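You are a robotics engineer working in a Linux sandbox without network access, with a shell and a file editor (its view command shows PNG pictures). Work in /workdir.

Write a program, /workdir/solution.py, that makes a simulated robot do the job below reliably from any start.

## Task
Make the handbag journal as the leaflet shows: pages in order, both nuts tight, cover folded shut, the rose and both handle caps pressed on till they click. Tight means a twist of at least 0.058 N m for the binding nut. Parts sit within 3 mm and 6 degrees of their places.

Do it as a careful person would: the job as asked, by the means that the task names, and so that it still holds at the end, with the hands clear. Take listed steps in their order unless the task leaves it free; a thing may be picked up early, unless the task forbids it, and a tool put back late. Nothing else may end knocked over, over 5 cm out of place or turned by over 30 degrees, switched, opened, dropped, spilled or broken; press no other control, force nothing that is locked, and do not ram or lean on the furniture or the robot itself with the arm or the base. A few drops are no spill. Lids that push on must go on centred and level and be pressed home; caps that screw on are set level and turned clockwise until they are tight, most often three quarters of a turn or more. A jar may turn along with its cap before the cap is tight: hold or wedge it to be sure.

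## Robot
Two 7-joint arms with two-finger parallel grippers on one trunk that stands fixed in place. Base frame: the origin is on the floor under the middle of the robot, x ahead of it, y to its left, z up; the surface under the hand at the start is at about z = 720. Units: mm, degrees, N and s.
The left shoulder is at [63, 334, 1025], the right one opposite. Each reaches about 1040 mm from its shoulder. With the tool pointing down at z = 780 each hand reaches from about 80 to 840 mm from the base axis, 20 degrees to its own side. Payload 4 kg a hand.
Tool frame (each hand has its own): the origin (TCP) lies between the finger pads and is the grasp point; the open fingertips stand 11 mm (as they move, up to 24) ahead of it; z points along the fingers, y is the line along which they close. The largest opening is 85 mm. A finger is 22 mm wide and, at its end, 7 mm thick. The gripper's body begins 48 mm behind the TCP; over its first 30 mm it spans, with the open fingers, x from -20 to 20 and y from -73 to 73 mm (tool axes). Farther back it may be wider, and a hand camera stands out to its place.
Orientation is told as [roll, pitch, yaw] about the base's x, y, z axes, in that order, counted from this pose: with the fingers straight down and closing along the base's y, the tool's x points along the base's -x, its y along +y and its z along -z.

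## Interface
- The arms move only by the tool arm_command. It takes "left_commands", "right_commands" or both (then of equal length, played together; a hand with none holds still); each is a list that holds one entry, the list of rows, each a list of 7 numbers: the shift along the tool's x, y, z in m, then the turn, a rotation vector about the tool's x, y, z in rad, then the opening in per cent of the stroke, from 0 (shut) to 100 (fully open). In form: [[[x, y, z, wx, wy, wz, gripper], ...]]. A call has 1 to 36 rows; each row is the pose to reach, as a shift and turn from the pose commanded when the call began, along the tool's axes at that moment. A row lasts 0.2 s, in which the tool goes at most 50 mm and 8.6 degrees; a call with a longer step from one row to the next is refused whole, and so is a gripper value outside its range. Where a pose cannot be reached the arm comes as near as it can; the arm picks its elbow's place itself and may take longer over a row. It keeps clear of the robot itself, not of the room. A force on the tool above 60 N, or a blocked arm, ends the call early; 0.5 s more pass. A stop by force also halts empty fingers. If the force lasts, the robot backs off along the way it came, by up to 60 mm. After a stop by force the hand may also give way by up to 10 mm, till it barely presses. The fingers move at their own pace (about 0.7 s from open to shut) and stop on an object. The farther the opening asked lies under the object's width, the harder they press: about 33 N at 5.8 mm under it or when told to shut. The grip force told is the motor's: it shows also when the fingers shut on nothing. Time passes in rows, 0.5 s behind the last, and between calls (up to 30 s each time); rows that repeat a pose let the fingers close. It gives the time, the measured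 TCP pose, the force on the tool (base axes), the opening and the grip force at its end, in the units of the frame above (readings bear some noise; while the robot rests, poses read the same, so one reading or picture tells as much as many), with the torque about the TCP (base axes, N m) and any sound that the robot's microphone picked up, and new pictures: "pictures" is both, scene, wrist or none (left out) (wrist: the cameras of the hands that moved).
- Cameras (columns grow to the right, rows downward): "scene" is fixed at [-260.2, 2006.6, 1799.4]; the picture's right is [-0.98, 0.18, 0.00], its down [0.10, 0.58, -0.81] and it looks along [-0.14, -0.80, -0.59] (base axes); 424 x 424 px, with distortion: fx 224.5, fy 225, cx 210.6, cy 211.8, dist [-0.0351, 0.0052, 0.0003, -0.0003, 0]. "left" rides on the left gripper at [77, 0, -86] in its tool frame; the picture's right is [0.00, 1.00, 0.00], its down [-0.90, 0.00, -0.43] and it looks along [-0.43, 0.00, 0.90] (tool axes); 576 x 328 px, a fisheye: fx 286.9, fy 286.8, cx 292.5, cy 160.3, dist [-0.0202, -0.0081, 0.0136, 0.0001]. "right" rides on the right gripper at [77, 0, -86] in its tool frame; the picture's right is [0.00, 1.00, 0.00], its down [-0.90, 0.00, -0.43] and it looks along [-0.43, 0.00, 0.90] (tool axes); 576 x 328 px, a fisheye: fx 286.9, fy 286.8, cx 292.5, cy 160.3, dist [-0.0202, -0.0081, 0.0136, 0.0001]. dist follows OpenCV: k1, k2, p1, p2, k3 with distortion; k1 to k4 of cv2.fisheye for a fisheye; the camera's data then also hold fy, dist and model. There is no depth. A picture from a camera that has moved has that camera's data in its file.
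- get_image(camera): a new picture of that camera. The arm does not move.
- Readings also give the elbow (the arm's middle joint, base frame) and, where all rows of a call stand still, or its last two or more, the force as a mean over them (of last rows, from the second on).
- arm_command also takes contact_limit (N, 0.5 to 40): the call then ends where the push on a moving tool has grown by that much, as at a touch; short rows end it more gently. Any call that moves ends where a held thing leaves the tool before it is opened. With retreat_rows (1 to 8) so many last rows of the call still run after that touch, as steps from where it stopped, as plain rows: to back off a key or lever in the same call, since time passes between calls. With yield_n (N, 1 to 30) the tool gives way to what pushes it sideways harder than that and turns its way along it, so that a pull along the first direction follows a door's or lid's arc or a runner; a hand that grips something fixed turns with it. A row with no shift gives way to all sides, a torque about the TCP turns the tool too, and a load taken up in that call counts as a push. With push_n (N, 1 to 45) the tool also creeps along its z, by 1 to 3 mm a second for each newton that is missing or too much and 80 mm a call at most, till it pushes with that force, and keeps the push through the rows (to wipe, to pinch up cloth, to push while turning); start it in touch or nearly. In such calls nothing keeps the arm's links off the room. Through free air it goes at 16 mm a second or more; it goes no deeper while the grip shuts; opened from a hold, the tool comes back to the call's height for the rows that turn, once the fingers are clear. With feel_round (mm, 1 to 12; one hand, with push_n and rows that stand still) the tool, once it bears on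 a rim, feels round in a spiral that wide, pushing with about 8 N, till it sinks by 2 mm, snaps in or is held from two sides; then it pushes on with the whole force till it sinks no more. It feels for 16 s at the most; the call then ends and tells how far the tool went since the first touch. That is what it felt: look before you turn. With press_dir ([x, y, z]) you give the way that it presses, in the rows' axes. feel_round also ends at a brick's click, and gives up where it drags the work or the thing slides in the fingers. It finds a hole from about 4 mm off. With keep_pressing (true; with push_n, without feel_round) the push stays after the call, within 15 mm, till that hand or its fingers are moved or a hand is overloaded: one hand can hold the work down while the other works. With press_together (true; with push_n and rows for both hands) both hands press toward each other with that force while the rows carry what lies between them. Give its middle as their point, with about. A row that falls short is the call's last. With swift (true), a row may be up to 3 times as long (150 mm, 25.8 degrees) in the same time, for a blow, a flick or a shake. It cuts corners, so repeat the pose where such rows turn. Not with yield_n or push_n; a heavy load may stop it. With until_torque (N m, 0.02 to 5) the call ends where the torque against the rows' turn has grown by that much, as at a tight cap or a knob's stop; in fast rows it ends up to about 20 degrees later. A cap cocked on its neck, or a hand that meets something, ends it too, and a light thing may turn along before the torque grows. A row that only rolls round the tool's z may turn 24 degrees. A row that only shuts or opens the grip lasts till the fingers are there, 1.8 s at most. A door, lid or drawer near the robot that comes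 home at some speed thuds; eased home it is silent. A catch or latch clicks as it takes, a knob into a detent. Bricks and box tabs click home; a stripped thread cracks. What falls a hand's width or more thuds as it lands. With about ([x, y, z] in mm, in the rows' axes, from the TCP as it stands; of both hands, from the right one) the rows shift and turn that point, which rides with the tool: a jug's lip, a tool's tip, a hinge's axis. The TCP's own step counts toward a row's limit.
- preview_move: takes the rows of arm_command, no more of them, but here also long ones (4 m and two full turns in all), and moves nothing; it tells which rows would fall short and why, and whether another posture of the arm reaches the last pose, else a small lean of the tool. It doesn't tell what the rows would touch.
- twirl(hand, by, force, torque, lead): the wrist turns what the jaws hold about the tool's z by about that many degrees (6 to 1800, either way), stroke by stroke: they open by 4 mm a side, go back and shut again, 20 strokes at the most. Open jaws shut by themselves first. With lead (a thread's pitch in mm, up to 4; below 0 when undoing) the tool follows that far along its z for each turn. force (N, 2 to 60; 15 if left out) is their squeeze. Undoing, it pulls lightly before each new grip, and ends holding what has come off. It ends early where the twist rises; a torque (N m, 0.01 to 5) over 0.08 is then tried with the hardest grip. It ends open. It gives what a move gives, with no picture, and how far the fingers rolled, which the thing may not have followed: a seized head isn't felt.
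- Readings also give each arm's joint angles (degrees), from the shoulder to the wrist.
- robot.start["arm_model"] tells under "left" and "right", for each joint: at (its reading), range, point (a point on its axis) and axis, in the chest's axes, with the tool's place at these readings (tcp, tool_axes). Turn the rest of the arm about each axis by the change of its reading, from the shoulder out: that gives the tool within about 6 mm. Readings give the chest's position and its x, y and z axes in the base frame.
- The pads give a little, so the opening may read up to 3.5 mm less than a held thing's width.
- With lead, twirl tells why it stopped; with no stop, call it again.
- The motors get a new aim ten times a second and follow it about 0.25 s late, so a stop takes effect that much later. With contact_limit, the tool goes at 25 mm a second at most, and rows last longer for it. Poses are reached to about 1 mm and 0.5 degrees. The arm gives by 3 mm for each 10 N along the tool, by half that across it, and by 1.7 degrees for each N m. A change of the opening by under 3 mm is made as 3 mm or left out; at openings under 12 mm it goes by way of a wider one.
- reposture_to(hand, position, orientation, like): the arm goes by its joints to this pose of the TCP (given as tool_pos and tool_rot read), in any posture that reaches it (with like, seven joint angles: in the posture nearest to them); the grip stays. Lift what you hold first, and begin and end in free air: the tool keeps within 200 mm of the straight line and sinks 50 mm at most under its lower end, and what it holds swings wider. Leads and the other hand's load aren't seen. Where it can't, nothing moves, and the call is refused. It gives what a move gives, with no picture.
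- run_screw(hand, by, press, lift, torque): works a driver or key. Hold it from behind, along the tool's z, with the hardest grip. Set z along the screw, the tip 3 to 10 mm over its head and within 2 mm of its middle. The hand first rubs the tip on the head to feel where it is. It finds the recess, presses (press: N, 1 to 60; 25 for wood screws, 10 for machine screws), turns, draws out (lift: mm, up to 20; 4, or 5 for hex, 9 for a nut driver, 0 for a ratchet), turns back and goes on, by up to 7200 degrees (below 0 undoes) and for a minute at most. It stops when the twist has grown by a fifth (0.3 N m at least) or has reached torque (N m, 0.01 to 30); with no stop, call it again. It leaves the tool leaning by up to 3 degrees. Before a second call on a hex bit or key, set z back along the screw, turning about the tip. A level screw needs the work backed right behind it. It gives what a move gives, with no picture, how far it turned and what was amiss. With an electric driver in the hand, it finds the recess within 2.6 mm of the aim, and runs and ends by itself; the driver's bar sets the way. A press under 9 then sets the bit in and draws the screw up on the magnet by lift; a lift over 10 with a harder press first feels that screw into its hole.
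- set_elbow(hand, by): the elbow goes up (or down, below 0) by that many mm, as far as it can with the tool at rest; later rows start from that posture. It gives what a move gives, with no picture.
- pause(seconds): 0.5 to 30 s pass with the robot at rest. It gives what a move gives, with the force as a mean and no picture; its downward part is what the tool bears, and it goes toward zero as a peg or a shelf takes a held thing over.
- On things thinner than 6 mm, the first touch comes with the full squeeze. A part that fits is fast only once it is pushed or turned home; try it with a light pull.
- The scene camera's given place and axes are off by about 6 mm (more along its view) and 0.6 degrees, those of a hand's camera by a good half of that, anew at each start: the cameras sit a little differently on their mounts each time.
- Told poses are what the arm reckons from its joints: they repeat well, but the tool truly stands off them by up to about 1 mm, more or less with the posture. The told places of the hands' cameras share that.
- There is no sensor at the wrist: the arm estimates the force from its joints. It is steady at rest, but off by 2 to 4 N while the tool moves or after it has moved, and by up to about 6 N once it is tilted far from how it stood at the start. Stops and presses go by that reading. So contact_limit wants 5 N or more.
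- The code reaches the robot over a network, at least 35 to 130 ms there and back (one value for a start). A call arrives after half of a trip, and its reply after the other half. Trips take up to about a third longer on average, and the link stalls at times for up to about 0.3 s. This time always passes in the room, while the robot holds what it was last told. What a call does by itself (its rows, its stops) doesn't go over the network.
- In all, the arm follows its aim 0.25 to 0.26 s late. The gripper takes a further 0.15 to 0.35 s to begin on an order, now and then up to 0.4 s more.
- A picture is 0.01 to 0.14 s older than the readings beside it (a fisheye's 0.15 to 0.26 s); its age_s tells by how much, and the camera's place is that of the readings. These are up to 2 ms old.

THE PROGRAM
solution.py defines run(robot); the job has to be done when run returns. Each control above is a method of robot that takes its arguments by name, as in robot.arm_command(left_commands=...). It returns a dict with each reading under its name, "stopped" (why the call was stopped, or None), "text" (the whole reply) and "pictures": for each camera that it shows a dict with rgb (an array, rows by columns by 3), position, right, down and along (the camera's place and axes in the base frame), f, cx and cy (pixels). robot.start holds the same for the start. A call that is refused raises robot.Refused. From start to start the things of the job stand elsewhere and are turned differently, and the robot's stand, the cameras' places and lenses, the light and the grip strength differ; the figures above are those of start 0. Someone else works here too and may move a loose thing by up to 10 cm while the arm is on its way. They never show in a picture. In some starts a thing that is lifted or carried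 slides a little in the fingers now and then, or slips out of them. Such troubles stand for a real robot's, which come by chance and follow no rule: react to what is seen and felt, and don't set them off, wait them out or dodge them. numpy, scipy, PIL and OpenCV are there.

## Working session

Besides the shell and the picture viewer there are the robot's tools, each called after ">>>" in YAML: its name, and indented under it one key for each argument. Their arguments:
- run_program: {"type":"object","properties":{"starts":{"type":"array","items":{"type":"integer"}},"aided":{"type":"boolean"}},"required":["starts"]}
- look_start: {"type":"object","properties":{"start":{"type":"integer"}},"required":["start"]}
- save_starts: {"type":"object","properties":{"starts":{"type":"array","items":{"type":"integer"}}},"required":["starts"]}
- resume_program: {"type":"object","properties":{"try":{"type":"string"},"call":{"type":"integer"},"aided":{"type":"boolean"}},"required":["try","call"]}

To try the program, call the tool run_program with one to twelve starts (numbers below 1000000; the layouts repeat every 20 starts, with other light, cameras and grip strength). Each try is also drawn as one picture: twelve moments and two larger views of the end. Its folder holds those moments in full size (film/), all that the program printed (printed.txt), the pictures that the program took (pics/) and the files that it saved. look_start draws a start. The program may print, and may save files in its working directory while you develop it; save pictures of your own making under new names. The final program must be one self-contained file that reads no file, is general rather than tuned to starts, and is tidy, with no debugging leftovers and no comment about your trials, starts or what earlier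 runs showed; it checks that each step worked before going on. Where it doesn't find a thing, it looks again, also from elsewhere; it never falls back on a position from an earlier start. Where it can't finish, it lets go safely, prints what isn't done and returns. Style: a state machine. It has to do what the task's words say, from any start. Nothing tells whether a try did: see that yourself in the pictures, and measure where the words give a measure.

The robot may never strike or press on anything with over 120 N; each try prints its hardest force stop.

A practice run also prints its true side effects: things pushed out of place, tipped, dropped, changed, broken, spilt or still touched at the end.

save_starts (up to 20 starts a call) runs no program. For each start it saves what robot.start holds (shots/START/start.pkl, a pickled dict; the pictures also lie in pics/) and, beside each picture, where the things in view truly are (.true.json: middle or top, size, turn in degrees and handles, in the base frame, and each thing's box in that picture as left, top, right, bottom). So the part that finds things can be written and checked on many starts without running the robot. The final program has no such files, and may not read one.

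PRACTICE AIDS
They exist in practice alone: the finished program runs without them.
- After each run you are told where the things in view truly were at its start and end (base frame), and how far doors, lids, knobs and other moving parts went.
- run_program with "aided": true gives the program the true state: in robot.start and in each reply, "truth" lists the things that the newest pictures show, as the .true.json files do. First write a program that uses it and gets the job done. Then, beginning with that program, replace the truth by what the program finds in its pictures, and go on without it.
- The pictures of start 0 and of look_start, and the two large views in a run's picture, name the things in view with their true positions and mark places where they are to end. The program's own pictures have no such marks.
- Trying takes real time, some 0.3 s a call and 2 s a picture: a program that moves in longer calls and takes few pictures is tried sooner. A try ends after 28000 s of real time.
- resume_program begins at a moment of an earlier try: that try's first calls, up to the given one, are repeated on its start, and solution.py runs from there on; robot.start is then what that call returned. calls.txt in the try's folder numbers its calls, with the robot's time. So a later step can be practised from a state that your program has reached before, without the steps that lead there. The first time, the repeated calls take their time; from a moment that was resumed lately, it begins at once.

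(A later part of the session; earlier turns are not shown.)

View /workdir/view/a.png

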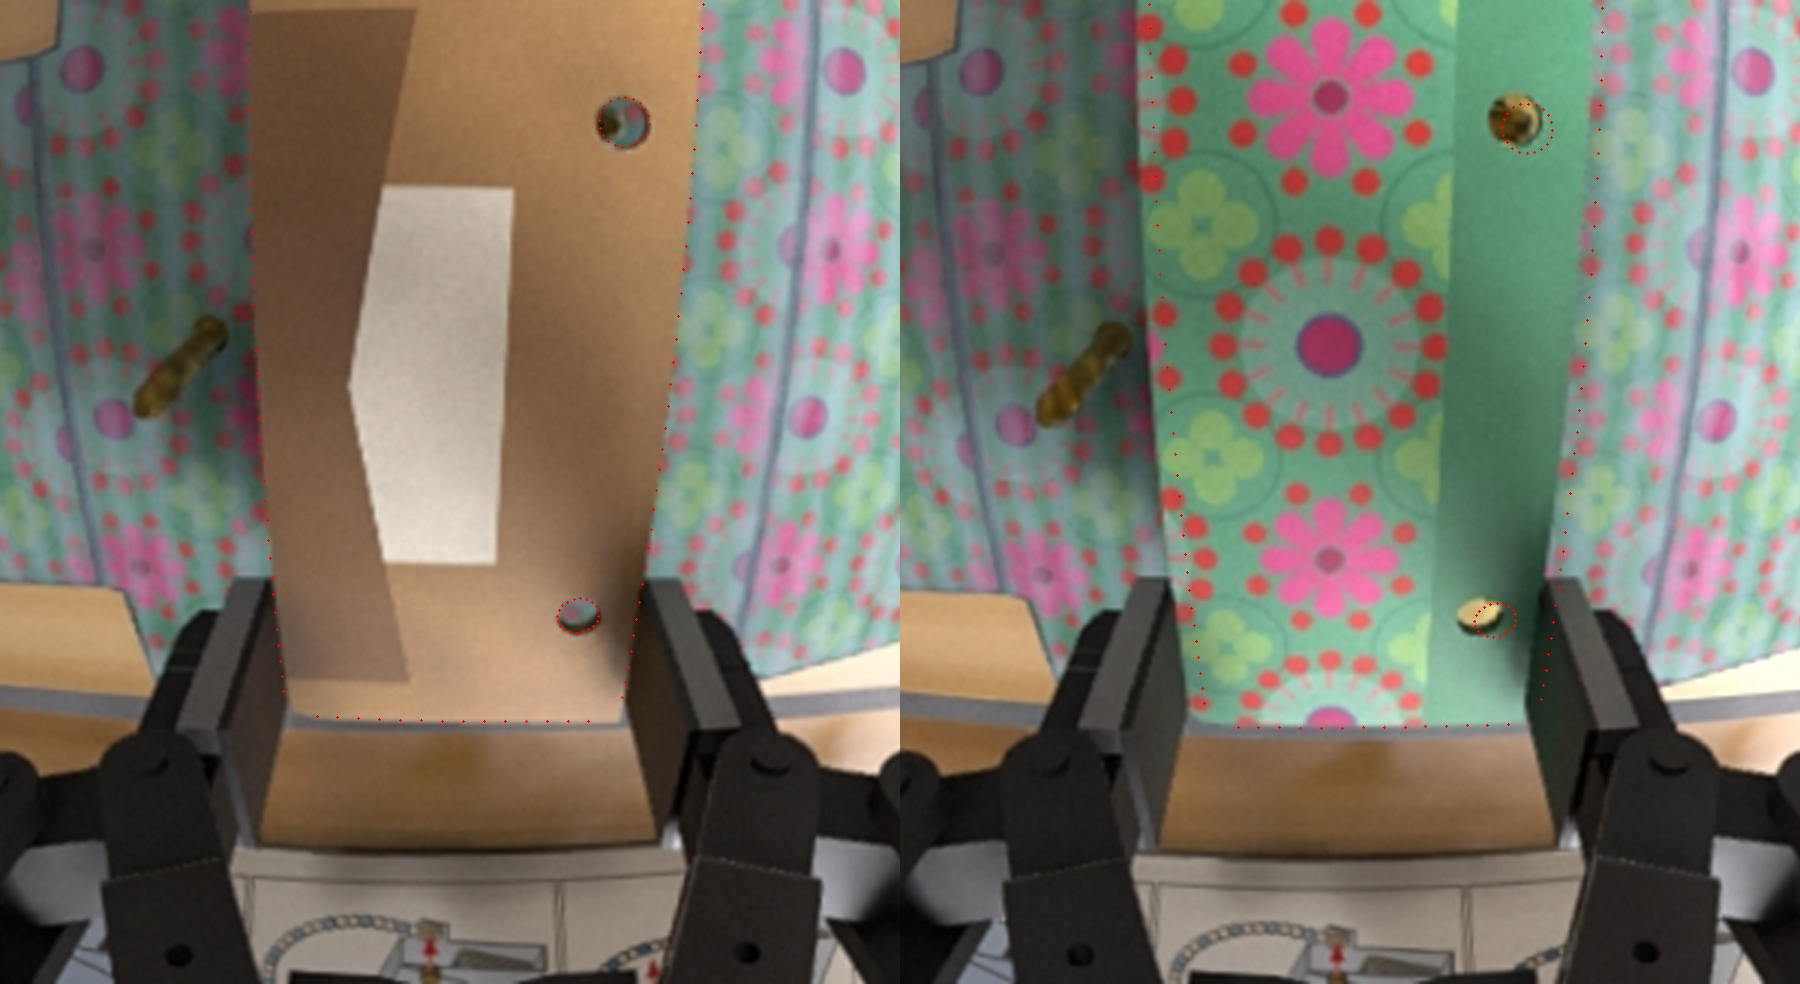

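```bash
cd /workdir && ls -la . src && cat mk.sh && wc -l src/* *.py
```

```text
.:
total 1636
drwxr-xr-x  8 agent agent    4096 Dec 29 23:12 .
drwxr-xr-x 22 root  root     4096 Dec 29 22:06 ..
-rw-r--r--  1 agent agent    2453 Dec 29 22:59 ba.py
-rw-r--r--  1 agent agent    2252 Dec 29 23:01 base.py
-rw-r--r--  1 agent agent     184 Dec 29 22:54 cal6.npy
-rw-r--r--  1 agent agent     216 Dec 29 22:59 cal6_0.npy
-rw-r--r--  1 agent agent     216 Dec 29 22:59 cal6_1.npy
-rw-r--r--  1 agent agent    1358 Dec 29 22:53 cam.py
-rw-r--r--  1 agent agent 1543270 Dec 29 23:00 cover_ortho.png
-rw-r--r--  1 agent agent     798 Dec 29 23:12 dbg.py
-rw-r--r--  1 agent agent    1549 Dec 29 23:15 dev.py
-rw-r--r--  1 agent agent    1827 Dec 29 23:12 e1.py
-rw-r--r--  1 agent agent    1310 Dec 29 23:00 m1.py
-rw-r--r--  1 agent agent    1520 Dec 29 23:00 m2.py
-rw-r--r--  1 agent agent    1629 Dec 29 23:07 m3.py
-rwxr-xr-x  1 agent agent      35 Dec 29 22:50 mk.sh
-rw-r--r--  1 agent agent     677 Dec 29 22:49 mont.py
drwxr-xr-x  2 agent agent    4096 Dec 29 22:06 pics
drwxr-xr-x 12 agent agent    4096 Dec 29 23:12 runs
drwxr-xr-x 22 agent agent    4096 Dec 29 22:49 shots
-rw-r--r--  1 agent agent   27598 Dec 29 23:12 solution.py
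drwxr-xr-x  2 agent agent    4096 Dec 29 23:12 src
drwxr-xr-x  3 agent agent    4096 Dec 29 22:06 start0
-rw-r--r--  1 agent agent     434 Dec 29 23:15 t1.py
-rw-r--r--  1 agent agent     741 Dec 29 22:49 tab.py
drwxr-xr-x  2 agent agent    4096 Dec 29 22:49 view

src:
total 44
drwxr-xr-x 2 agent agent 4096 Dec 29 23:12 .
drwxr-xr-x 8 agent agent 4096 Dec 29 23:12 ..
-rw-r--r-- 1 agent agent 3325 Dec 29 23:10 a_geom.py
-rw-r--r-- 1 agent agent 1408 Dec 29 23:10 b_kit.py
-rw-r--r-- 1 agent agent 4880 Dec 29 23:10 c_view.py
-rw-r--r-- 1 agent agent 4459 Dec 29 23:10 d_cover.py
-rw-r--r-- 1 agent agent 3813 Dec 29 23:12 e1_edges.py
-rw-r--r-- 1 agent agent 7088 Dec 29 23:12 f_arm.py
#!/bin/bash
cat "$@" > solution.py
  132 src/a_geom.py
   31 src/b_kit.py
  113 src/c_view.py
   98 src/d_cover.py
   88 src/e1_edges.py
  155 src/f_arm.py
   49 ba.py
   43 base.py
   26 cam.py
   11 dbg.py
   21 dev.py
   33 e1.py
   22 m1.py
   24 m2.py
   21 m3.py
   16 mont.py
  661 solution.py
    8 t1.py
   15 tab.py
 1567 total
```

```bash
cd /workdir && cat src/a_geom.py src/b_kit.py src/c_view.py
```

```text
"""Assembles the handbag journal with two arms and their hand cameras.

Units are mm, degrees and N. A pose is a 4 x 4 matrix in the base frame.
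"""
import cv2
import numpy as np
from scipy import ndimage
from scipy.optimize import least_squares
from scipy.spatial.transform import Rotation

# ---------------------------------------------------------------- geometry

UP = np.array([0.0, 0.0, 1.0])
TOOL_DOWN = np.diag([-1.0, 1.0, -1.0])


def vec(*values):
    return np.array(values, float)


def norm(v):
    return float(np.linalg.norm(v))


def unit(v):
    return np.asarray(v, float) / (np.linalg.norm(v, axis=-1, keepdims=True) + 1e-12)


def wrap(angle, period=360.0):
    return (angle + period / 2) % period - period / 2


def turn(rotvec):
    return Rotation.from_rotvec(rotvec, degrees=True).as_matrix()


def rotvec_of(matrix):
    return Rotation.from_matrix(matrix[:3, :3]).as_rotvec(degrees=True)


def heading(v):
    return float(np.degrees(np.arctan2(v[1], v[0])))


def toward(angle):
    return vec(np.cos(np.radians(angle)), np.sin(np.radians(angle)), 0)


def pose(position, rotation=np.eye(3)):
    matrix = np.eye(4)
    matrix[:3, :3], matrix[:3, 3] = rotation, position
    return matrix


def flat(position, yaw=0.0):
    return pose(position, turn(UP * yaw))


def inverse(matrix):
    return np.linalg.inv(matrix)


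def apply(matrix, points):
    return np.asarray(points, float) @ matrix[:3, :3].T + matrix[:3, 3]


def moved(matrix, shift):
    return pose(matrix[:3, 3] + shift, matrix[:3, :3])


def raised(matrix, by):
    return moved(matrix, UP * by)


def at_height(matrix, z):
    return raised(matrix, z - matrix[2, 3])


def yaw_of(matrix):
    return heading(matrix[:3, 0])


def tilt_of(matrix):
    return float(np.degrees(np.arccos(np.clip(matrix[2, 2], -1, 1))))


def levelled(matrix):
    return flat(matrix[:3, 3], yaw_of(matrix))


def gap(a, b):
    """Distance and angle between two poses."""
    return norm(a[:3, 3] - b[:3, 3]), norm(rotvec_of(inverse(a) @ b))


def swing(a, b):
    """Rotation vector of the shortest turn from direction a to direction b."""
    axis = np.cross(a, b)
    return unit(axis) * np.degrees(np.arctan2(norm(axis), np.dot(a, b)))


def tool(yaw, lean=(0, 0, 0)):
    """Tool orientation: pointing down, turned by yaw, then leant by a rotation vector."""
    return turn(lean) @ turn(UP * yaw) @ TOOL_DOWN


def yaw_and_lean(matrix):
    lean = swing(-UP, matrix[:3, 2])
    return yaw_of(turn(-lean) @ matrix[:3, :3] @ TOOL_DOWN), lean


def plane_grid(x0, x1, y0, y1, step, z=0.0):
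    x, y = np.meshgrid(np.arange(x0, x1 + step / 2, step), np.arange(y0, y1 + step / 2, step),
                       indexing="ij")
    return np.stack([x, y, np.full(x.shape, float(z))], -1)


def inside(polygon, points):
    """Which points lie within a polygon in the x-y plane."""
    x, y = points[..., 0], points[..., 1]
    result = np.zeros(x.shape, bool)
    for (ax, ay), (bx, by) in zip(polygon, np.roll(polygon, 1, 0)):
        if ay != by:
            result ^= ((ay > y) != (by > y)) & (x < ax + (y - ay) * (bx - ax) / (by - ay))
    return result


def finger_reach(width):
    """How far the fingertips stand ahead of the TCP; the fingers swing as they close."""
    return 24.3 - 57.15 * (1 - np.sqrt(1 - (width / 114.3 - 0.094) ** 2))


# ---------------------------------------------------------------- the kit

TABLE_Z = 720.0
BOARD_THICK = 6.0
BLOCK_SIZE = (231.0, 160.0, 8.0)
CARD = 1.6

# The cover's frame: origin on top of the back panel's middle, x toward the front panel.
SPINE_HINGE, SPINE_WIDTH, FRONT_LENGTH = 51.0, 26.0, 98.0
STRIP_HINGE, STRIP_WIDTH, FLAP_LENGTH = -51.0, 28.0, 58.0
HALF_OUTLINE = [(175, 50.5), (77, 76.5), (51, 76.5), (-18, 59), (-23.5, 76.5), (-43.5, 76.5),
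                (-46, 51), (-79, 50), (-130, 47), (-137, 39)]
COVER_OUTLINE = np.array(HALF_OUTLINE + [(x, -y) for x, y in HALF_OUTLINE[::-1]], float)
FRONT_EYELET, FLAP_EYELET = 149.6, -107.6
CLASP_POST, CLASP_HEIGHT = vec(-22, 0, 0), 35.5
BINDING_POSTS, BINDING_HEIGHT = (vec(39, 35, 0), vec(39, -35, 0)), 22.5
EAR_PINS, PIN_HEIGHT = (vec(-34, 68, 0), vec(-34, -68, 0)), 15.0
SEAT_ON_BLOCK = -17.0

# The print: a lattice of rings and daisies, laid out afresh on each panel (from x, to x, a ring).
PRINT_PITCH = 31.0
PRINT_PANELS = ((-137, -79, (-109.7, 11.15)), (-79, -51, (-51.0, 42.2)), (-51, 51, (-42.0, 46.9)),
                (51, 77, (77.0, 16.6)), (77, 175, (82.9, 47.6)))

# A page's frame: origin on top of its middle, x toward the holes.
PAGE_ORDER = ("kraft", "yellow", "green", "cream", "pink")
PAGE_WIDTH, PAGE_LENGTH, PAGE_THICK = 54.0, 112.0, 3.0
PAGE_HOLES, PAGE_HOLE_RADIUS = (vec(18, 35, 0), vec(18, -35, 0)), 3.1
PAGE_SEAT = 21.0


# ---------------------------------------------------------------- pictures

class View:
    """One picture of a hand camera, with its fisheye model.

    The correction is the mount's error: a shift and a turn in the camera's axes,
    and the focal length's error in per cent.
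    """

    def __init__(self, picture, correction=np.zeros(7), width=85.0):
        self.picture, self.width = picture, width
        self.rgb = np.asarray(picture["rgb"], np.float32)
        left, _, right = np.linalg.svd([picture["right"], picture["down"], picture["along"]])
        self.told = pose(picture["position"], (left @ right).T)
        self.centre = vec(picture["cx"], picture["cy"])
        self.dist = np.asarray(picture["dist"], float)
        self.correct(correction)

    def correct(self, correction):
        self.frame = self.told @ pose(correction[:3], turn(correction[3:6]))
        self.position = self.frame[:3, 3]
        self.focal = vec(self.picture["f"], self.picture["fy"]) * (1 + correction[6] / 100)

    def _stretch(self, angle):
        return np.polyval([*self.dist[::-1], 1.0], angle * angle)

    def pixel(self, points):
        q = (np.asarray(points, float) - self.position) @ self.frame[:3, :3]
        radius = np.hypot(q[..., 0], q[..., 1]) + 1e-9
        angle = np.minimum(np.arctan2(radius, q[..., 2]), 1.5)
        return q[..., :2] * (angle * self._stretch(angle) / radius)[..., None] * self.focal + self.centre

    def ray(self, pixels):
        m = (np.asarray(pixels, float) - self.centre) / self.focal
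        radius = np.linalg.norm(m, axis=-1) + 1e-9
        angle = radius
        for _ in range(5):
            angle = radius / self._stretch(angle)
        q = np.concatenate([m * (np.sin(angle) / radius)[..., None], np.cos(angle)[..., None]], -1)
        return q @ self.frame[:3, :3].T

    def on_plane(self, pixels, point, normal=UP):
        rays = self.ray(pixels)
        return self.position + rays * (np.dot(point - self.position, normal) / (rays @ normal))[..., None]

    def free(self):
        """The pixels that neither the hand's own fingers nor the lens's rim cover."""
        if not hasattr(self, "_free"):
            rows, columns = self.rgb.shape[:2]
            mask = np.zeros((rows, columns), np.uint8)
            cv2.circle(mask, tuple(int(c) for c in self.centre), 305, 1, -1)
            mask[:2], mask[-8:], mask[:, :2], mask[:, -2:] = 0, 0, 0, 0
            grip = self.told @ inverse(CAMERA_MOUNT)
            half, tip = self.width / 2, finger_reach(self.width)
            for side in (1, -1):
                pad = [(x, side * y, z) for x in (-13, 13) for y, z in
                       ((half - 1.5, tip + 2), (half + 10, tip + 2), (half + 20, tip - 20),
                        (half - 1.5, tip - 42))]
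                link = [(x, side * y, z) for x in (-18, 18) for y, z in
                        ((half + 2, tip - 32), (half + 32, tip - 30), (72, -62), (8, -62))]
                for corners in (pad, link):
                    hull = cv2.convexHull(self.pixel(apply(grip, corners)).round().astype(np.int32))
                    cv2.fillConvexPoly(mask, hull, 0)
            self._free = mask
        return self._free

    def sample(self, points, image=None):
        """The colours at a 2-D array of points in space, and which of them are in sight."""
        where = self.pixel(points).astype(np.float32)
        colours = cv2.remap(self.rgb if image is None else image, where[..., 0], where[..., 1],
                            cv2.INTER_CUBIC, borderMode=cv2.BORDER_REPLICATE)
        seen = cv2.remap(self.free(), where[..., 0], where[..., 1], cv2.INTER_NEAREST) > 0
        return np.maximum(colours, 0), seen


CAMERA_MOUNT = pose([77, 0, -86], np.array([[0, 1, 0], [-0.903, 0, -0.43], [-0.43, 0, 0.903]]).T)


def blur(image, sigma):
    return cv2.GaussianBlur(np.asarray(image, np.float32), (0, 0), sigma)


def redness(colours):
    return (colours[..., 0] - colours[..., 1]) / (colours.sum(-1) + 60)


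def vertex(before, peak, after):
    """Offset of a parabola's peak from the middle of three samples."""
    return np.clip(0.5 * (before - after) / (before + after - 2 * peak - 1e-9), -0.6, 0.6)


def adjust(start, errors, sigma):
    """The pose near start that makes errors(pose) least; sigma (shift, turn) holds it near."""
    sigma = np.asarray(sigma, float)
    free = sigma > 0

    def candidate(x):
        step = np.zeros(6)
        step[free] = x
        return pose(start[:3, 3] + step[:3], turn(step[3:]) @ start[:3, :3])

    def residuals(x):
        e = errors(candidate(x)) / 0.5
        return np.concatenate([e / (1 + e * e / 4) ** 0.25, x / sigma[free]])

    return candidate(least_squares(residuals, np.zeros(free.sum()), method="lm", max_nfev=120).x)


ON_LEVEL = (30, 30, 0, 0, 0, 30)
NEAR_LEVEL = (30, 30, 5, 0.3, 0.3, 30)
ANY_WAY = (30, 30, 10, 8, 8, 30)
```

```bash
cd /workdir && cat src/d_cover.py src/e1_edges.py
```

```text
# ---------------------------------------------------------------- finding the cover

def cover_print(points):
    """How red the cover's inside is at points of its frame."""
    x, y = points[..., 0], points[..., 1]
    result = np.full(x.shape, -0.3, np.float32)
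    for x0, x1, (ring_x, ring_y) in PRINT_PANELS:
        i, j = np.round((x - ring_x) / PRINT_PITCH), np.round((y - ring_y) / PRINT_PITCH)
        offset = (x - ring_x - i * PRINT_PITCH) + 1j * (y - ring_y - j * PRINT_PITCH)
        radius, angle = abs(offset), np.angle(offset, deg=True)

        def dots(count, distance, size, phase=0.0):
            return abs(radius * np.exp(1j * np.radians(wrap(angle - phase, 360 / count))) - distance) < size

        ring = (radius < 3.8) | dots(16, 13.3, 1.7)
        daisy = (radius < 6) | dots(8, 7, 2.4) | dots(8, 11.3, 1.6, 22.5)
        result[(x >= x0) & (x < x1) & np.where((i + j) % 2 == 0, ring, daisy)] = 0.7
    for eyelet in (FRONT_EYELET, FLAP_EYELET):
        result[np.hypot(x - eyelet, y) < 8.2] = 0.15
    return result


PRINT_STEP = 0.5
PRINT_GRID = plane_grid(-160, 198, -100, 100, PRINT_STEP)
PRINT = blur(cover_print(PRINT_GRID), 1.4)
PRINT_AREA = ndimage.binary_erosion(inside(COVER_OUTLINE, PRINT_GRID), iterations=2)


def print_marks(view, cover, reach, span=(-137, 175)):
    """Patches of the print that a picture shows: their places on the cover and their pixels."""
    colours, seen = view.sample(apply(cover, PRINT_GRID))
    red = blur(redness(colours), 1.0)
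    half, far = 20, int(reach / PRINT_STEP)
    places, found = [], []
    for i in range(70, red.shape[0] - 65, 24):
        for j in range(68, red.shape[1] - 65, 24):
            patch = np.s_[i - half:i + half + 1, j - half:j + half + 1]
            place = PRINT_GRID[i, j]
            if not (span[0] <= place[0] <= span[1] and PRINT_AREA[patch].all() and seen[patch].all()):
                continue
            window = red[i - half - far:i + half + far + 1, j - half - far:j + half + far + 1]
            score = cv2.matchTemplate(window, PRINT[patch], cv2.TM_CCOEFF_NORMED)
            a, b = np.unravel_index(score.argmax(), score.shape)
            if score[a, b] > 0.72 and 0 < a < 2 * far and 0 < b < 2 * far:
                shift = vec(a + vertex(*score[a - 1:a + 2, b]) - far,
                            b + vertex(*score[a, b - 1:b + 2]) - far, 0)
                places.append(place)
                found.append(place + shift * PRINT_STEP)
    if not places:
        return np.zeros((0, 3)), np.zeros((0, 2))
    return np.array(places), view.pixel(apply(cover, found))


def fit_cover(views, cover, sigma=NEAR_LEVEL, reaches=(10, 2.5)):
    """The cover's pose from its print, or None where too little of it is found near the guess."""
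    for reach in reaches:
        marks = [(view, *print_marks(view, cover, reach)) for view in views]

        def errors(guess):
            return np.concatenate([(view.pixel(apply(guess, places)) - pixels).ravel()
                                   for view, places, pixels in marks])

        if len(errors(cover)) < 24:
            return None
        cover = adjust(cover, errors, sigma)
    good = np.linalg.norm(errors(cover).reshape(-1, 2), axis=1) < 1.6
    return cover if good.sum() >= 12 and good.mean() > 0.5 else None


def calibrate(views, cover, correction):
    """The camera mount's error, from pictures of the cover lying level at a known height."""
    sigma = vec(4, 4, 5, 0.6, 0.6, 0.6, 0.3, 30, 30, 30, 0.2, 0.2)
    start = cover
    x = np.concatenate([correction, np.zeros(5)])

    def cover_at(x):
        return pose(start[:3, 3] + [x[7], x[8], 0], turn([x[10], x[11], x[9]]) @ start[:3, :3])

    for reach in (12, 2.5):
        marks = [(view, *print_marks(view, cover_at(x), reach, (-100, 130))) for view in views]

        def errors(x):
            for view in views:
                view.correct(x[:7])
            return np.concatenate([(view.pixel(apply(cover_at(x), places)) - pixels).ravel()
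                                   for view, places, pixels in marks])

        def residuals(x):
            e = errors(x) / 0.5
            return np.concatenate([0.3 * e / (1 + e * e / 4) ** 0.25, x / sigma])

        if min(len(places) for _, places, _ in marks) < 10:
            return None
        x = least_squares(residuals, x, method="lm", max_nfev=400).x
        error = np.median(abs(errors(x)))
    return (x[:7], cover_at(x)) if error < 0.6 else None


# ---------------------------------------------------------------- edges and pages

def segment(a, b, step=3.0):
    """Points along an edge with their normals, which point to its right."""
    a, b = np.asarray(a, float), np.asarray(b, float)
    points = np.linspace(a, b, max(2, int(norm(b - a) / step)))
    return points, np.tile(unit(np.cross(b - a, UP)), (len(points), 1))


def circle(centre, radius, count=20):
    normals = np.array([toward(360 * k / count) for k in range(count)])
    return centre + radius * normals, normals


def joined(*edges):
    return tuple(np.concatenate(part) for part in zip(*edges))


def edge_marks(view, points, normals, reach):
    """For points of an outline, the nearest strong step of colour across it.

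    Gives which points have one, its pixel, the pixel direction across it and its height.
    """
    offsets = np.arange(-reach - 1, reach + 1.01, 0.2)
    colours, seen = view.sample(points[:, None] + normals[:, None] * offsets[:, None])
    step = np.linalg.norm(ndimage.gaussian_filter1d(colours, 2.0, axis=1, order=1), axis=2) / 0.2
    best = np.argmax((step * np.exp(-0.5 * (offsets / reach) ** 2))[:, 4:-4], axis=1) + 4
    before, peak, after = (step[np.arange(len(step)), best + k] for k in (-1, 0, 1))
    found = points + normals * (offsets[best] + 0.2 * vertex(before, peak, after))[:, None]
    pixels = view.pixel(found)
    along = unit(view.pixel(found + 0.5 * np.cross(normals, UP)) - pixels)
    valid = seen.all(1) & (peak > 5) & (peak >= before) & (peak >= after)
    return valid, pixels, along[:, ::-1] * [1, -1], peak


def fit_edges(views, start, outline, sigma, reaches, shown=None):
    """Fits an outline (points, normals) to the pictures.

    Gives the pose and, for each point of it, 1 if it meets an edge, 0 if not, NaN if hidden.
    """
    points, normals = outline
    for reach in reaches:
        marks, visible = [], []
        for view in views:
            world = apply(start, points)
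            in_sight = view.sample(world[:, None])[1][:, 0]
            if shown is not None:
                in_sight &= shown(view, world, normals @ start[:3, :3].T)
            valid, pixels, across, _ = edge_marks(view, world, normals @ start[:3, :3].T, reach)
            marks.append((view, valid & in_sight, pixels, across))
            visible.append(in_sight)

        def misses(guess):
            return [((view.pixel(apply(guess, points)) - pixels) * across).sum(1)
                    for view, _, pixels, across in marks]

        def errors(guess):
            return np.concatenate([miss[mark[1]] for miss, mark in zip(misses(guess), marks)])

        if len(errors(start)) < 8:
            return start, np.zeros(len(points))
        start = adjust(start, errors, sigma)
    met = np.array([mark[1] & (abs(miss) < 1.2) for miss, mark in zip(misses(start), marks)])
    return start, np.where(np.any(visible, 0), met.any(0), np.nan)


def share(met):
    """The part of the visible points that met an edge."""
    return float(np.nanmean(met)) if np.isfinite(met).sum() >= 6 else 0.0


def rectangle(length, width, corner=5.0, step=3.0):
    x, y = length / 2, width / 2
    return joined(segment((x, corner - y, 0), (x, y - corner, 0), step),
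                  segment((x - corner, y, 0), (corner - x, y, 0), step),
                  segment((-x, y - corner, 0), (-x, corner - y, 0), step),
                  segment((corner - x, -y, 0), (x - corner, -y, 0), step))


PAGE_OUTLINE = joined(*(circle(hole, PAGE_HOLE_RADIUS) for hole in PAGE_HOLES),
                      rectangle(PAGE_WIDTH, PAGE_LENGTH))


def fit_page(views, page, sigma, reaches=(5, 2.5, 1.2, 0.8)):
    page, met = fit_edges(views, page, PAGE_OUTLINE, sigma, reaches)
    return page if share(met[:40]) > 0.6 and share(met[40:]) > 0.6 else None
```

```bash
cd /workdir && cat src/f_arm.py dbg.py dev.py e1.py
```

```text
# ---------------------------------------------------------------- the arms

class Trouble(Exception):
    """A step did not go as it should."""


TRAVEL_Z = 815.0
STROKE = 85.0


class Arm:
    """One arm: its measured pose, the pose last commanded, and its camera."""

    def __init__(self, robot, name):
        self.robot, self.name = robot, name
        self.side = 1 if name == "left" else -1
        self.shoulder = (np.array(robot.start["chest position"])
                         + robot.start["arm_model"][name]["point"][1])
        self.correction = np.zeros(7)
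        self.read(robot.start)
        self.aim = self.pose
        self.opening = STROKE
        self.yaw = yaw_and_lean(self.pose)[0]

    def read(self, reply):
        self.reply = reply
        angles = Rotation.from_euler("xyz", reply[self.name + "_tool_rot"], degrees=True)
        self.pose = pose(reply[self.name + "_tool_pos"], angles.as_matrix() @ TOOL_DOWN)
        self.width = reply[self.name + "_width"]
        self.force = np.array(reply[self.name + "_wrist_force"])

    def adopt(self, reply):
        """Takes the measured pose as the commanded one, after a call that found its own way."""
        self.read(reply)
        self.aim = self.pose
        self.yaw += wrap(yaw_and_lean(self.pose)[0] - self.yaw)
        return reply

    def view(self, reply=None):
        reply = reply or self.reply
        return View(reply["pictures"][self.name], self.correction, reply[self.name + "_width"])

    def look(self):
        self.read(self.robot.get_image(camera=self.name))
        return self.view()

    def strain(self, target):
        """By how many mm the wrist would be outside its comfortable distance from the shoulder."""
        distance = norm(apply(target, (0, 0, -310)) - self.shoulder)
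        return max(0.0, distance - 712, 275 - distance)

    def winding(self, *targets):
        """The yaw of the first target, in the turn that leaves the wrist most room for them all."""
        yaws = np.unwrap([yaw_and_lean(target)[0] for target in targets], period=360)
        offsets = [yaw - heading(apply(target, (0, 0, -310)) - self.shoulder)
                   for yaw, target in zip(yaws, targets)]
        middle = (min(offsets) + max(offsets)) / 2
        near = middle + 360 * round((self.yaw - yaws[0]) / 360)
        if abs(near + 180) + (max(offsets) - min(offsets)) / 2 < 175:
            return yaws[0] + near - middle
        return yaws[0] + wrap(middle + 180) - 180 - middle

    def move(self, *targets, opening=None, step=45.0, yaw=None, rest=0, loaded=False, **options):
        """Goes through the targets in straight lines; gives why it stopped early, or None.

        yaw names the last target's yaw in full turns; loaded says the tool ends pressing on something.
        """
        if opening is not None:
            self.opening = float(np.clip(opening, 0, STROKE))
        rows = []
        position, (_, lean), angle = self.aim[:3, 3], yaw_and_lean(self.aim), self.yaw
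        for target in targets:
            new_angle, new_lean = yaw_and_lean(target)
            near = angle if yaw is None or target is not targets[-1] else yaw
            new_angle = near + wrap(new_angle - near)
            count = int(np.ceil(max(norm(target[:3, 3] - position) / step, 1,
                                    np.hypot(new_angle - angle, 1.3 * norm(new_lean - lean)) / 7.5)))
            for k in np.arange(1, count + 1) / count:
                row_angle = angle + k * (new_angle - angle)
                rows.append((pose(position + k * (target[:3, 3] - position),
                                  tool(row_angle, lean + k * (new_lean - lean))), row_angle))
            position, lean, angle = target[:3, 3], new_lean, new_angle
        rows += (rows[-1:] or [(self.aim, self.yaw)]) * max(rest, 0 if rows else 1)
        while rows:
            batch, rows = rows[:36], rows[36:]
            steps = [inverse(self.aim) @ row for row, _ in batch]
            commands = [[*map(float, s[:3, 3] / 1000), *map(float, np.radians(rotvec_of(s))),
                         self.opening / STROKE * 100] for s in steps]
            extra = {k: v for k, v in options.items() if not (rows and k == "pictures")}
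            reply = self.robot.arm_command(**{self.name + "_commands": [commands]}, **extra)
            self.read(reply)
            self.aim, self.yaw = batch[-1]
            stopped = reply["stopped"] or ("out of reach" if "out of reach" in reply["text"] else None)
            if stopped:
                self.yaw = min(batch, key=lambda row: sum(gap(row[0], self.pose)))[1]
                self.adopt(reply)
                return stopped
            distance, angle = gap(self.aim, self.pose)
            if not loaded and (distance > 2 or angle > 1):
                self.adopt(reply)
        return None

    def go(self, *targets, **options):
        """A move that must get there."""
        stopped = self.move(*targets, **options)
        if stopped:
            raise Trouble(f"the {self.name} arm stopped: {stopped}")

    def settle(self, target, tolerance=0.3, **options):
        """Goes to a pose and takes out what the motors leave over."""
        self.go(target, rest=1, **options)
        for _ in range(3):
            distance, angle = gap(self.pose, target)
            if distance < tolerance and angle < 0.5:
                break
            self.aim = self.pose
            self.go(target, rest=1)
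        self.aim = target

    def travel(self, target, *later, height=TRAVEL_Z, **options):
        """Goes up, across and down to a pose, with the wrist turned to suit the later poses too."""
        height = max(height, min(self.aim[2, 3], target[2, 3]))
        way = [at_height(self.aim, height)] if self.aim[2, 3] < height - 1 else []
        above = at_height(target, max(height, target[2, 3]))
        self.go(*way, above, yaw=self.winding(target, *later),
                **(options if target[2, 3] >= height else {"opening": options.get("opening")}))
        if target[2, 3] < height:
            self.go(target, step=25, **options)

    def shoot(self, target=None, *later):
        """A picture from a pose, taken once the arm has come to rest."""
        if target is None:
            self.go(rest=1, pictures="wrist")
        else:
            self.travel(target, *later, rest=3, pictures="wrist")
        return self.view()

    def grip(self, opening, **options):
        self.move(opening=opening, rest=1, **options)

    def touch(self, target, limit=6.0):
        """Moves gently toward a pose; tells whether something was met on the way."""
        stopped = self.move(target, step=2.0, contact_limit=limit)
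        if stopped == "out of reach":
            raise Trouble(f"the {self.name} arm cannot reach that far")
        return stopped is not None

    def tip_z(self):
        return apply(self.pose, (0, 0, finger_reach(self.width)))[2]

    def park(self):
        if self.side * self.aim[1, 3] < 480:
            self.travel(pose((400, 520 * self.side, 900), tool(self.yaw)), height=860, opening=STROKE)


np.set_printoptions(suppress=True,linewidth=200,precision=2)
def P(m): return None if m is None else (m[:3,3].round(2).tolist(),round(yaw_of(m),2),round(tilt_of(m),2))
def show(a,tag=''):
    r=a.reply
    extra=[l for l in r['text'].split('\n') if not l.startswith(('left_','right_','time_s','chest','left joints','right joints'))]
    print(tag,a.name[0],r['time_s'],a.pose[:3,3],r[a.name+'_tool_rot'],'w',a.width,'gf',r[a.name+'_gripper_force'],'F',a.force,'|'.join(extra))
def truth(r,*names):
    out=[t for t in r.get('truth',[]) if any(n in t['name'] for n in names)]
    return out
def ptruth(r,*names):
    print('   T:','; '.join(f"{t['name'].replace('journal cover','c')} {[int(x) for x in t['centre']]} {t.get('yaw','')} {t.get('tilt','')} {t.get('now','')}" for t in truth(r,*names)))
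import glob,json,time,sys
exec(''.join(open(f).read() for f in sorted(glob.glob('/workdir/src/[a-e]*.py'))))
np.set_printoptions(suppress=True,linewidth=200,precision=2)
def load(f,corr=np.zeros(7),width=85.):
    d=json.load(open(f[:-4]+'.json')); d['rgb']=cv2.imread(f)[...,::-1].copy(); return View(d,corr,width)
def save(ims,cols=1,out='view/a.png',scale=1):
    ims=[np.clip(np.dstack([i]*3) if i.ndim==2 else i,0,255).astype(np.uint8) for i in ims]
    if scale!=1: ims=[cv2.resize(i,None,fx=scale,fy=scale,interpolation=cv2.INTER_CUBIC if scale>1 else cv2.INTER_AREA) for i in ims]
    h=max(i.shape[0] for i in ims); w=max(i.shape[1] for i in ims)
    M=np.zeros(((len(ims)+cols-1)//cols*h,cols*w,3),np.uint8)
    for k,i in enumerate(ims): M[k//cols*h:k//cols*h+i.shape[0],k%cols*w:k%cols*w+i.shape[1]]=i
    cv2.imwrite(out,M[...,::-1])
def P(m): return None if m is None else (m[:3,3].round(2).tolist(),round(yaw_of(m),2),round(tilt_of(m),2))
def overlay(v,*sets,scale=3,crop=None):
    im=cv2.resize(np.clip(v.rgb,0,255).astype(np.uint8),None,fx=scale,fy=scale,interpolation=cv2.INTER_CUBIC)
    for pts,col in zip(sets,((255,0,0),(0,0,255),(0,200,0),(255,0,255),(0,255,255))):
        for q in v.pixel(np.asarray(pts).reshape(-1,3)): cv2.circle(im,tuple(int(round(x)) for x in (q+.5)*scale-.5),1,col,-1)
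    if crop is not None: im=im[crop[1]*scale:crop[3]*scale,crop[0]*scale:crop[2]*scale]
    return im
def pics(run,hand): return sorted(glob.glob(f'runs/{run}/pics/*{hand}.png'))
def toolpose(v): return v.told@inverse(CAMERA_MOUNT)
def calib(a,cover):
    c=apply(cover,(10,0,0)); V=[]
    y0=-20 if a.name=='right' else -60
    for d,yaw in (((0,0,170),y0),((0,0,85),y0),((0,0,85),y0-80),((0,0,85),y0-160),((-30,30,75),y0-160)):
        V.append(a.shoot(pose(c+d,tool(yaw))))
    a.correction,cover=calibrate(V,cover,a.correction); print(a.name,a.correction,P(cover),a.reply[a.name+'_joint angles'])
    return cover
def run(robot):
    L,R=Arm(robot,'left'),Arm(robot,'right')
    R.park()
    calib(L,flat([512,49,735.6],90)); L.park()
    cover=calib(R,flat([512,49,735.6],90))
    a=R
    G=pose((0,40,finger_reach(54)-5),tool(-90))
    G=pose((0,-40,finger_reach(54)-5),tool(-90))
    for n,y in enumerate((70,-115,255,-22,163)):
        page=flat([347,y,737],90)
        v=a.shoot(raised(page@G,40)); page=fit_page([v],page,NEAR_LEVEL); print('page',P(page))
        page=levelled(at_height(page,737))
        a.go(raised(page@G,12),opening=66); a.settle(raised(page@G,9)); a.touch(page@G); show(a,'at')
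        a.grip(52); show(a,'grip')
        held=inverse(a.pose)@page
        seat=cover@flat((PAGE_SEAT,0,3*n+3))
        a.go(raised(a.aim,20),step=10)
        hover=at_height(seat,735.6+22.5+3+5)
        a.travel(hover@inverse(held),height=800); v=a.shoot()
        c=fit_cover([v],cover); p=fit_page([v],a.pose@held,(10,10,2,2,2,5),(2.5,1.2,.8)); print('cover',P(c),'page',P(p),'exp',P(a.pose@held))
        held=inverse(a.pose)@p
        seat=levelled(c)@flat((PAGE_SEAT,0,3*n+3))
        tgt=at_height(seat,735.6+22.5+3+1.5)@inverse(held)
        a.settle(tgt); print('  err',a.pose[:3,3]-tgt[:3,3])
        print('  touched',a.touch(raised(seat,3)@inverse(held)),a.pose[:3,3]-(raised(seat,3)@inverse(held))[:3,3]); show(a)
        a.grip(62); a.go(raised(a.aim,50),step=15,rest=2,pictures='wrist'); ptruth(a.reply,'page','cover'); a.grip(85)
```

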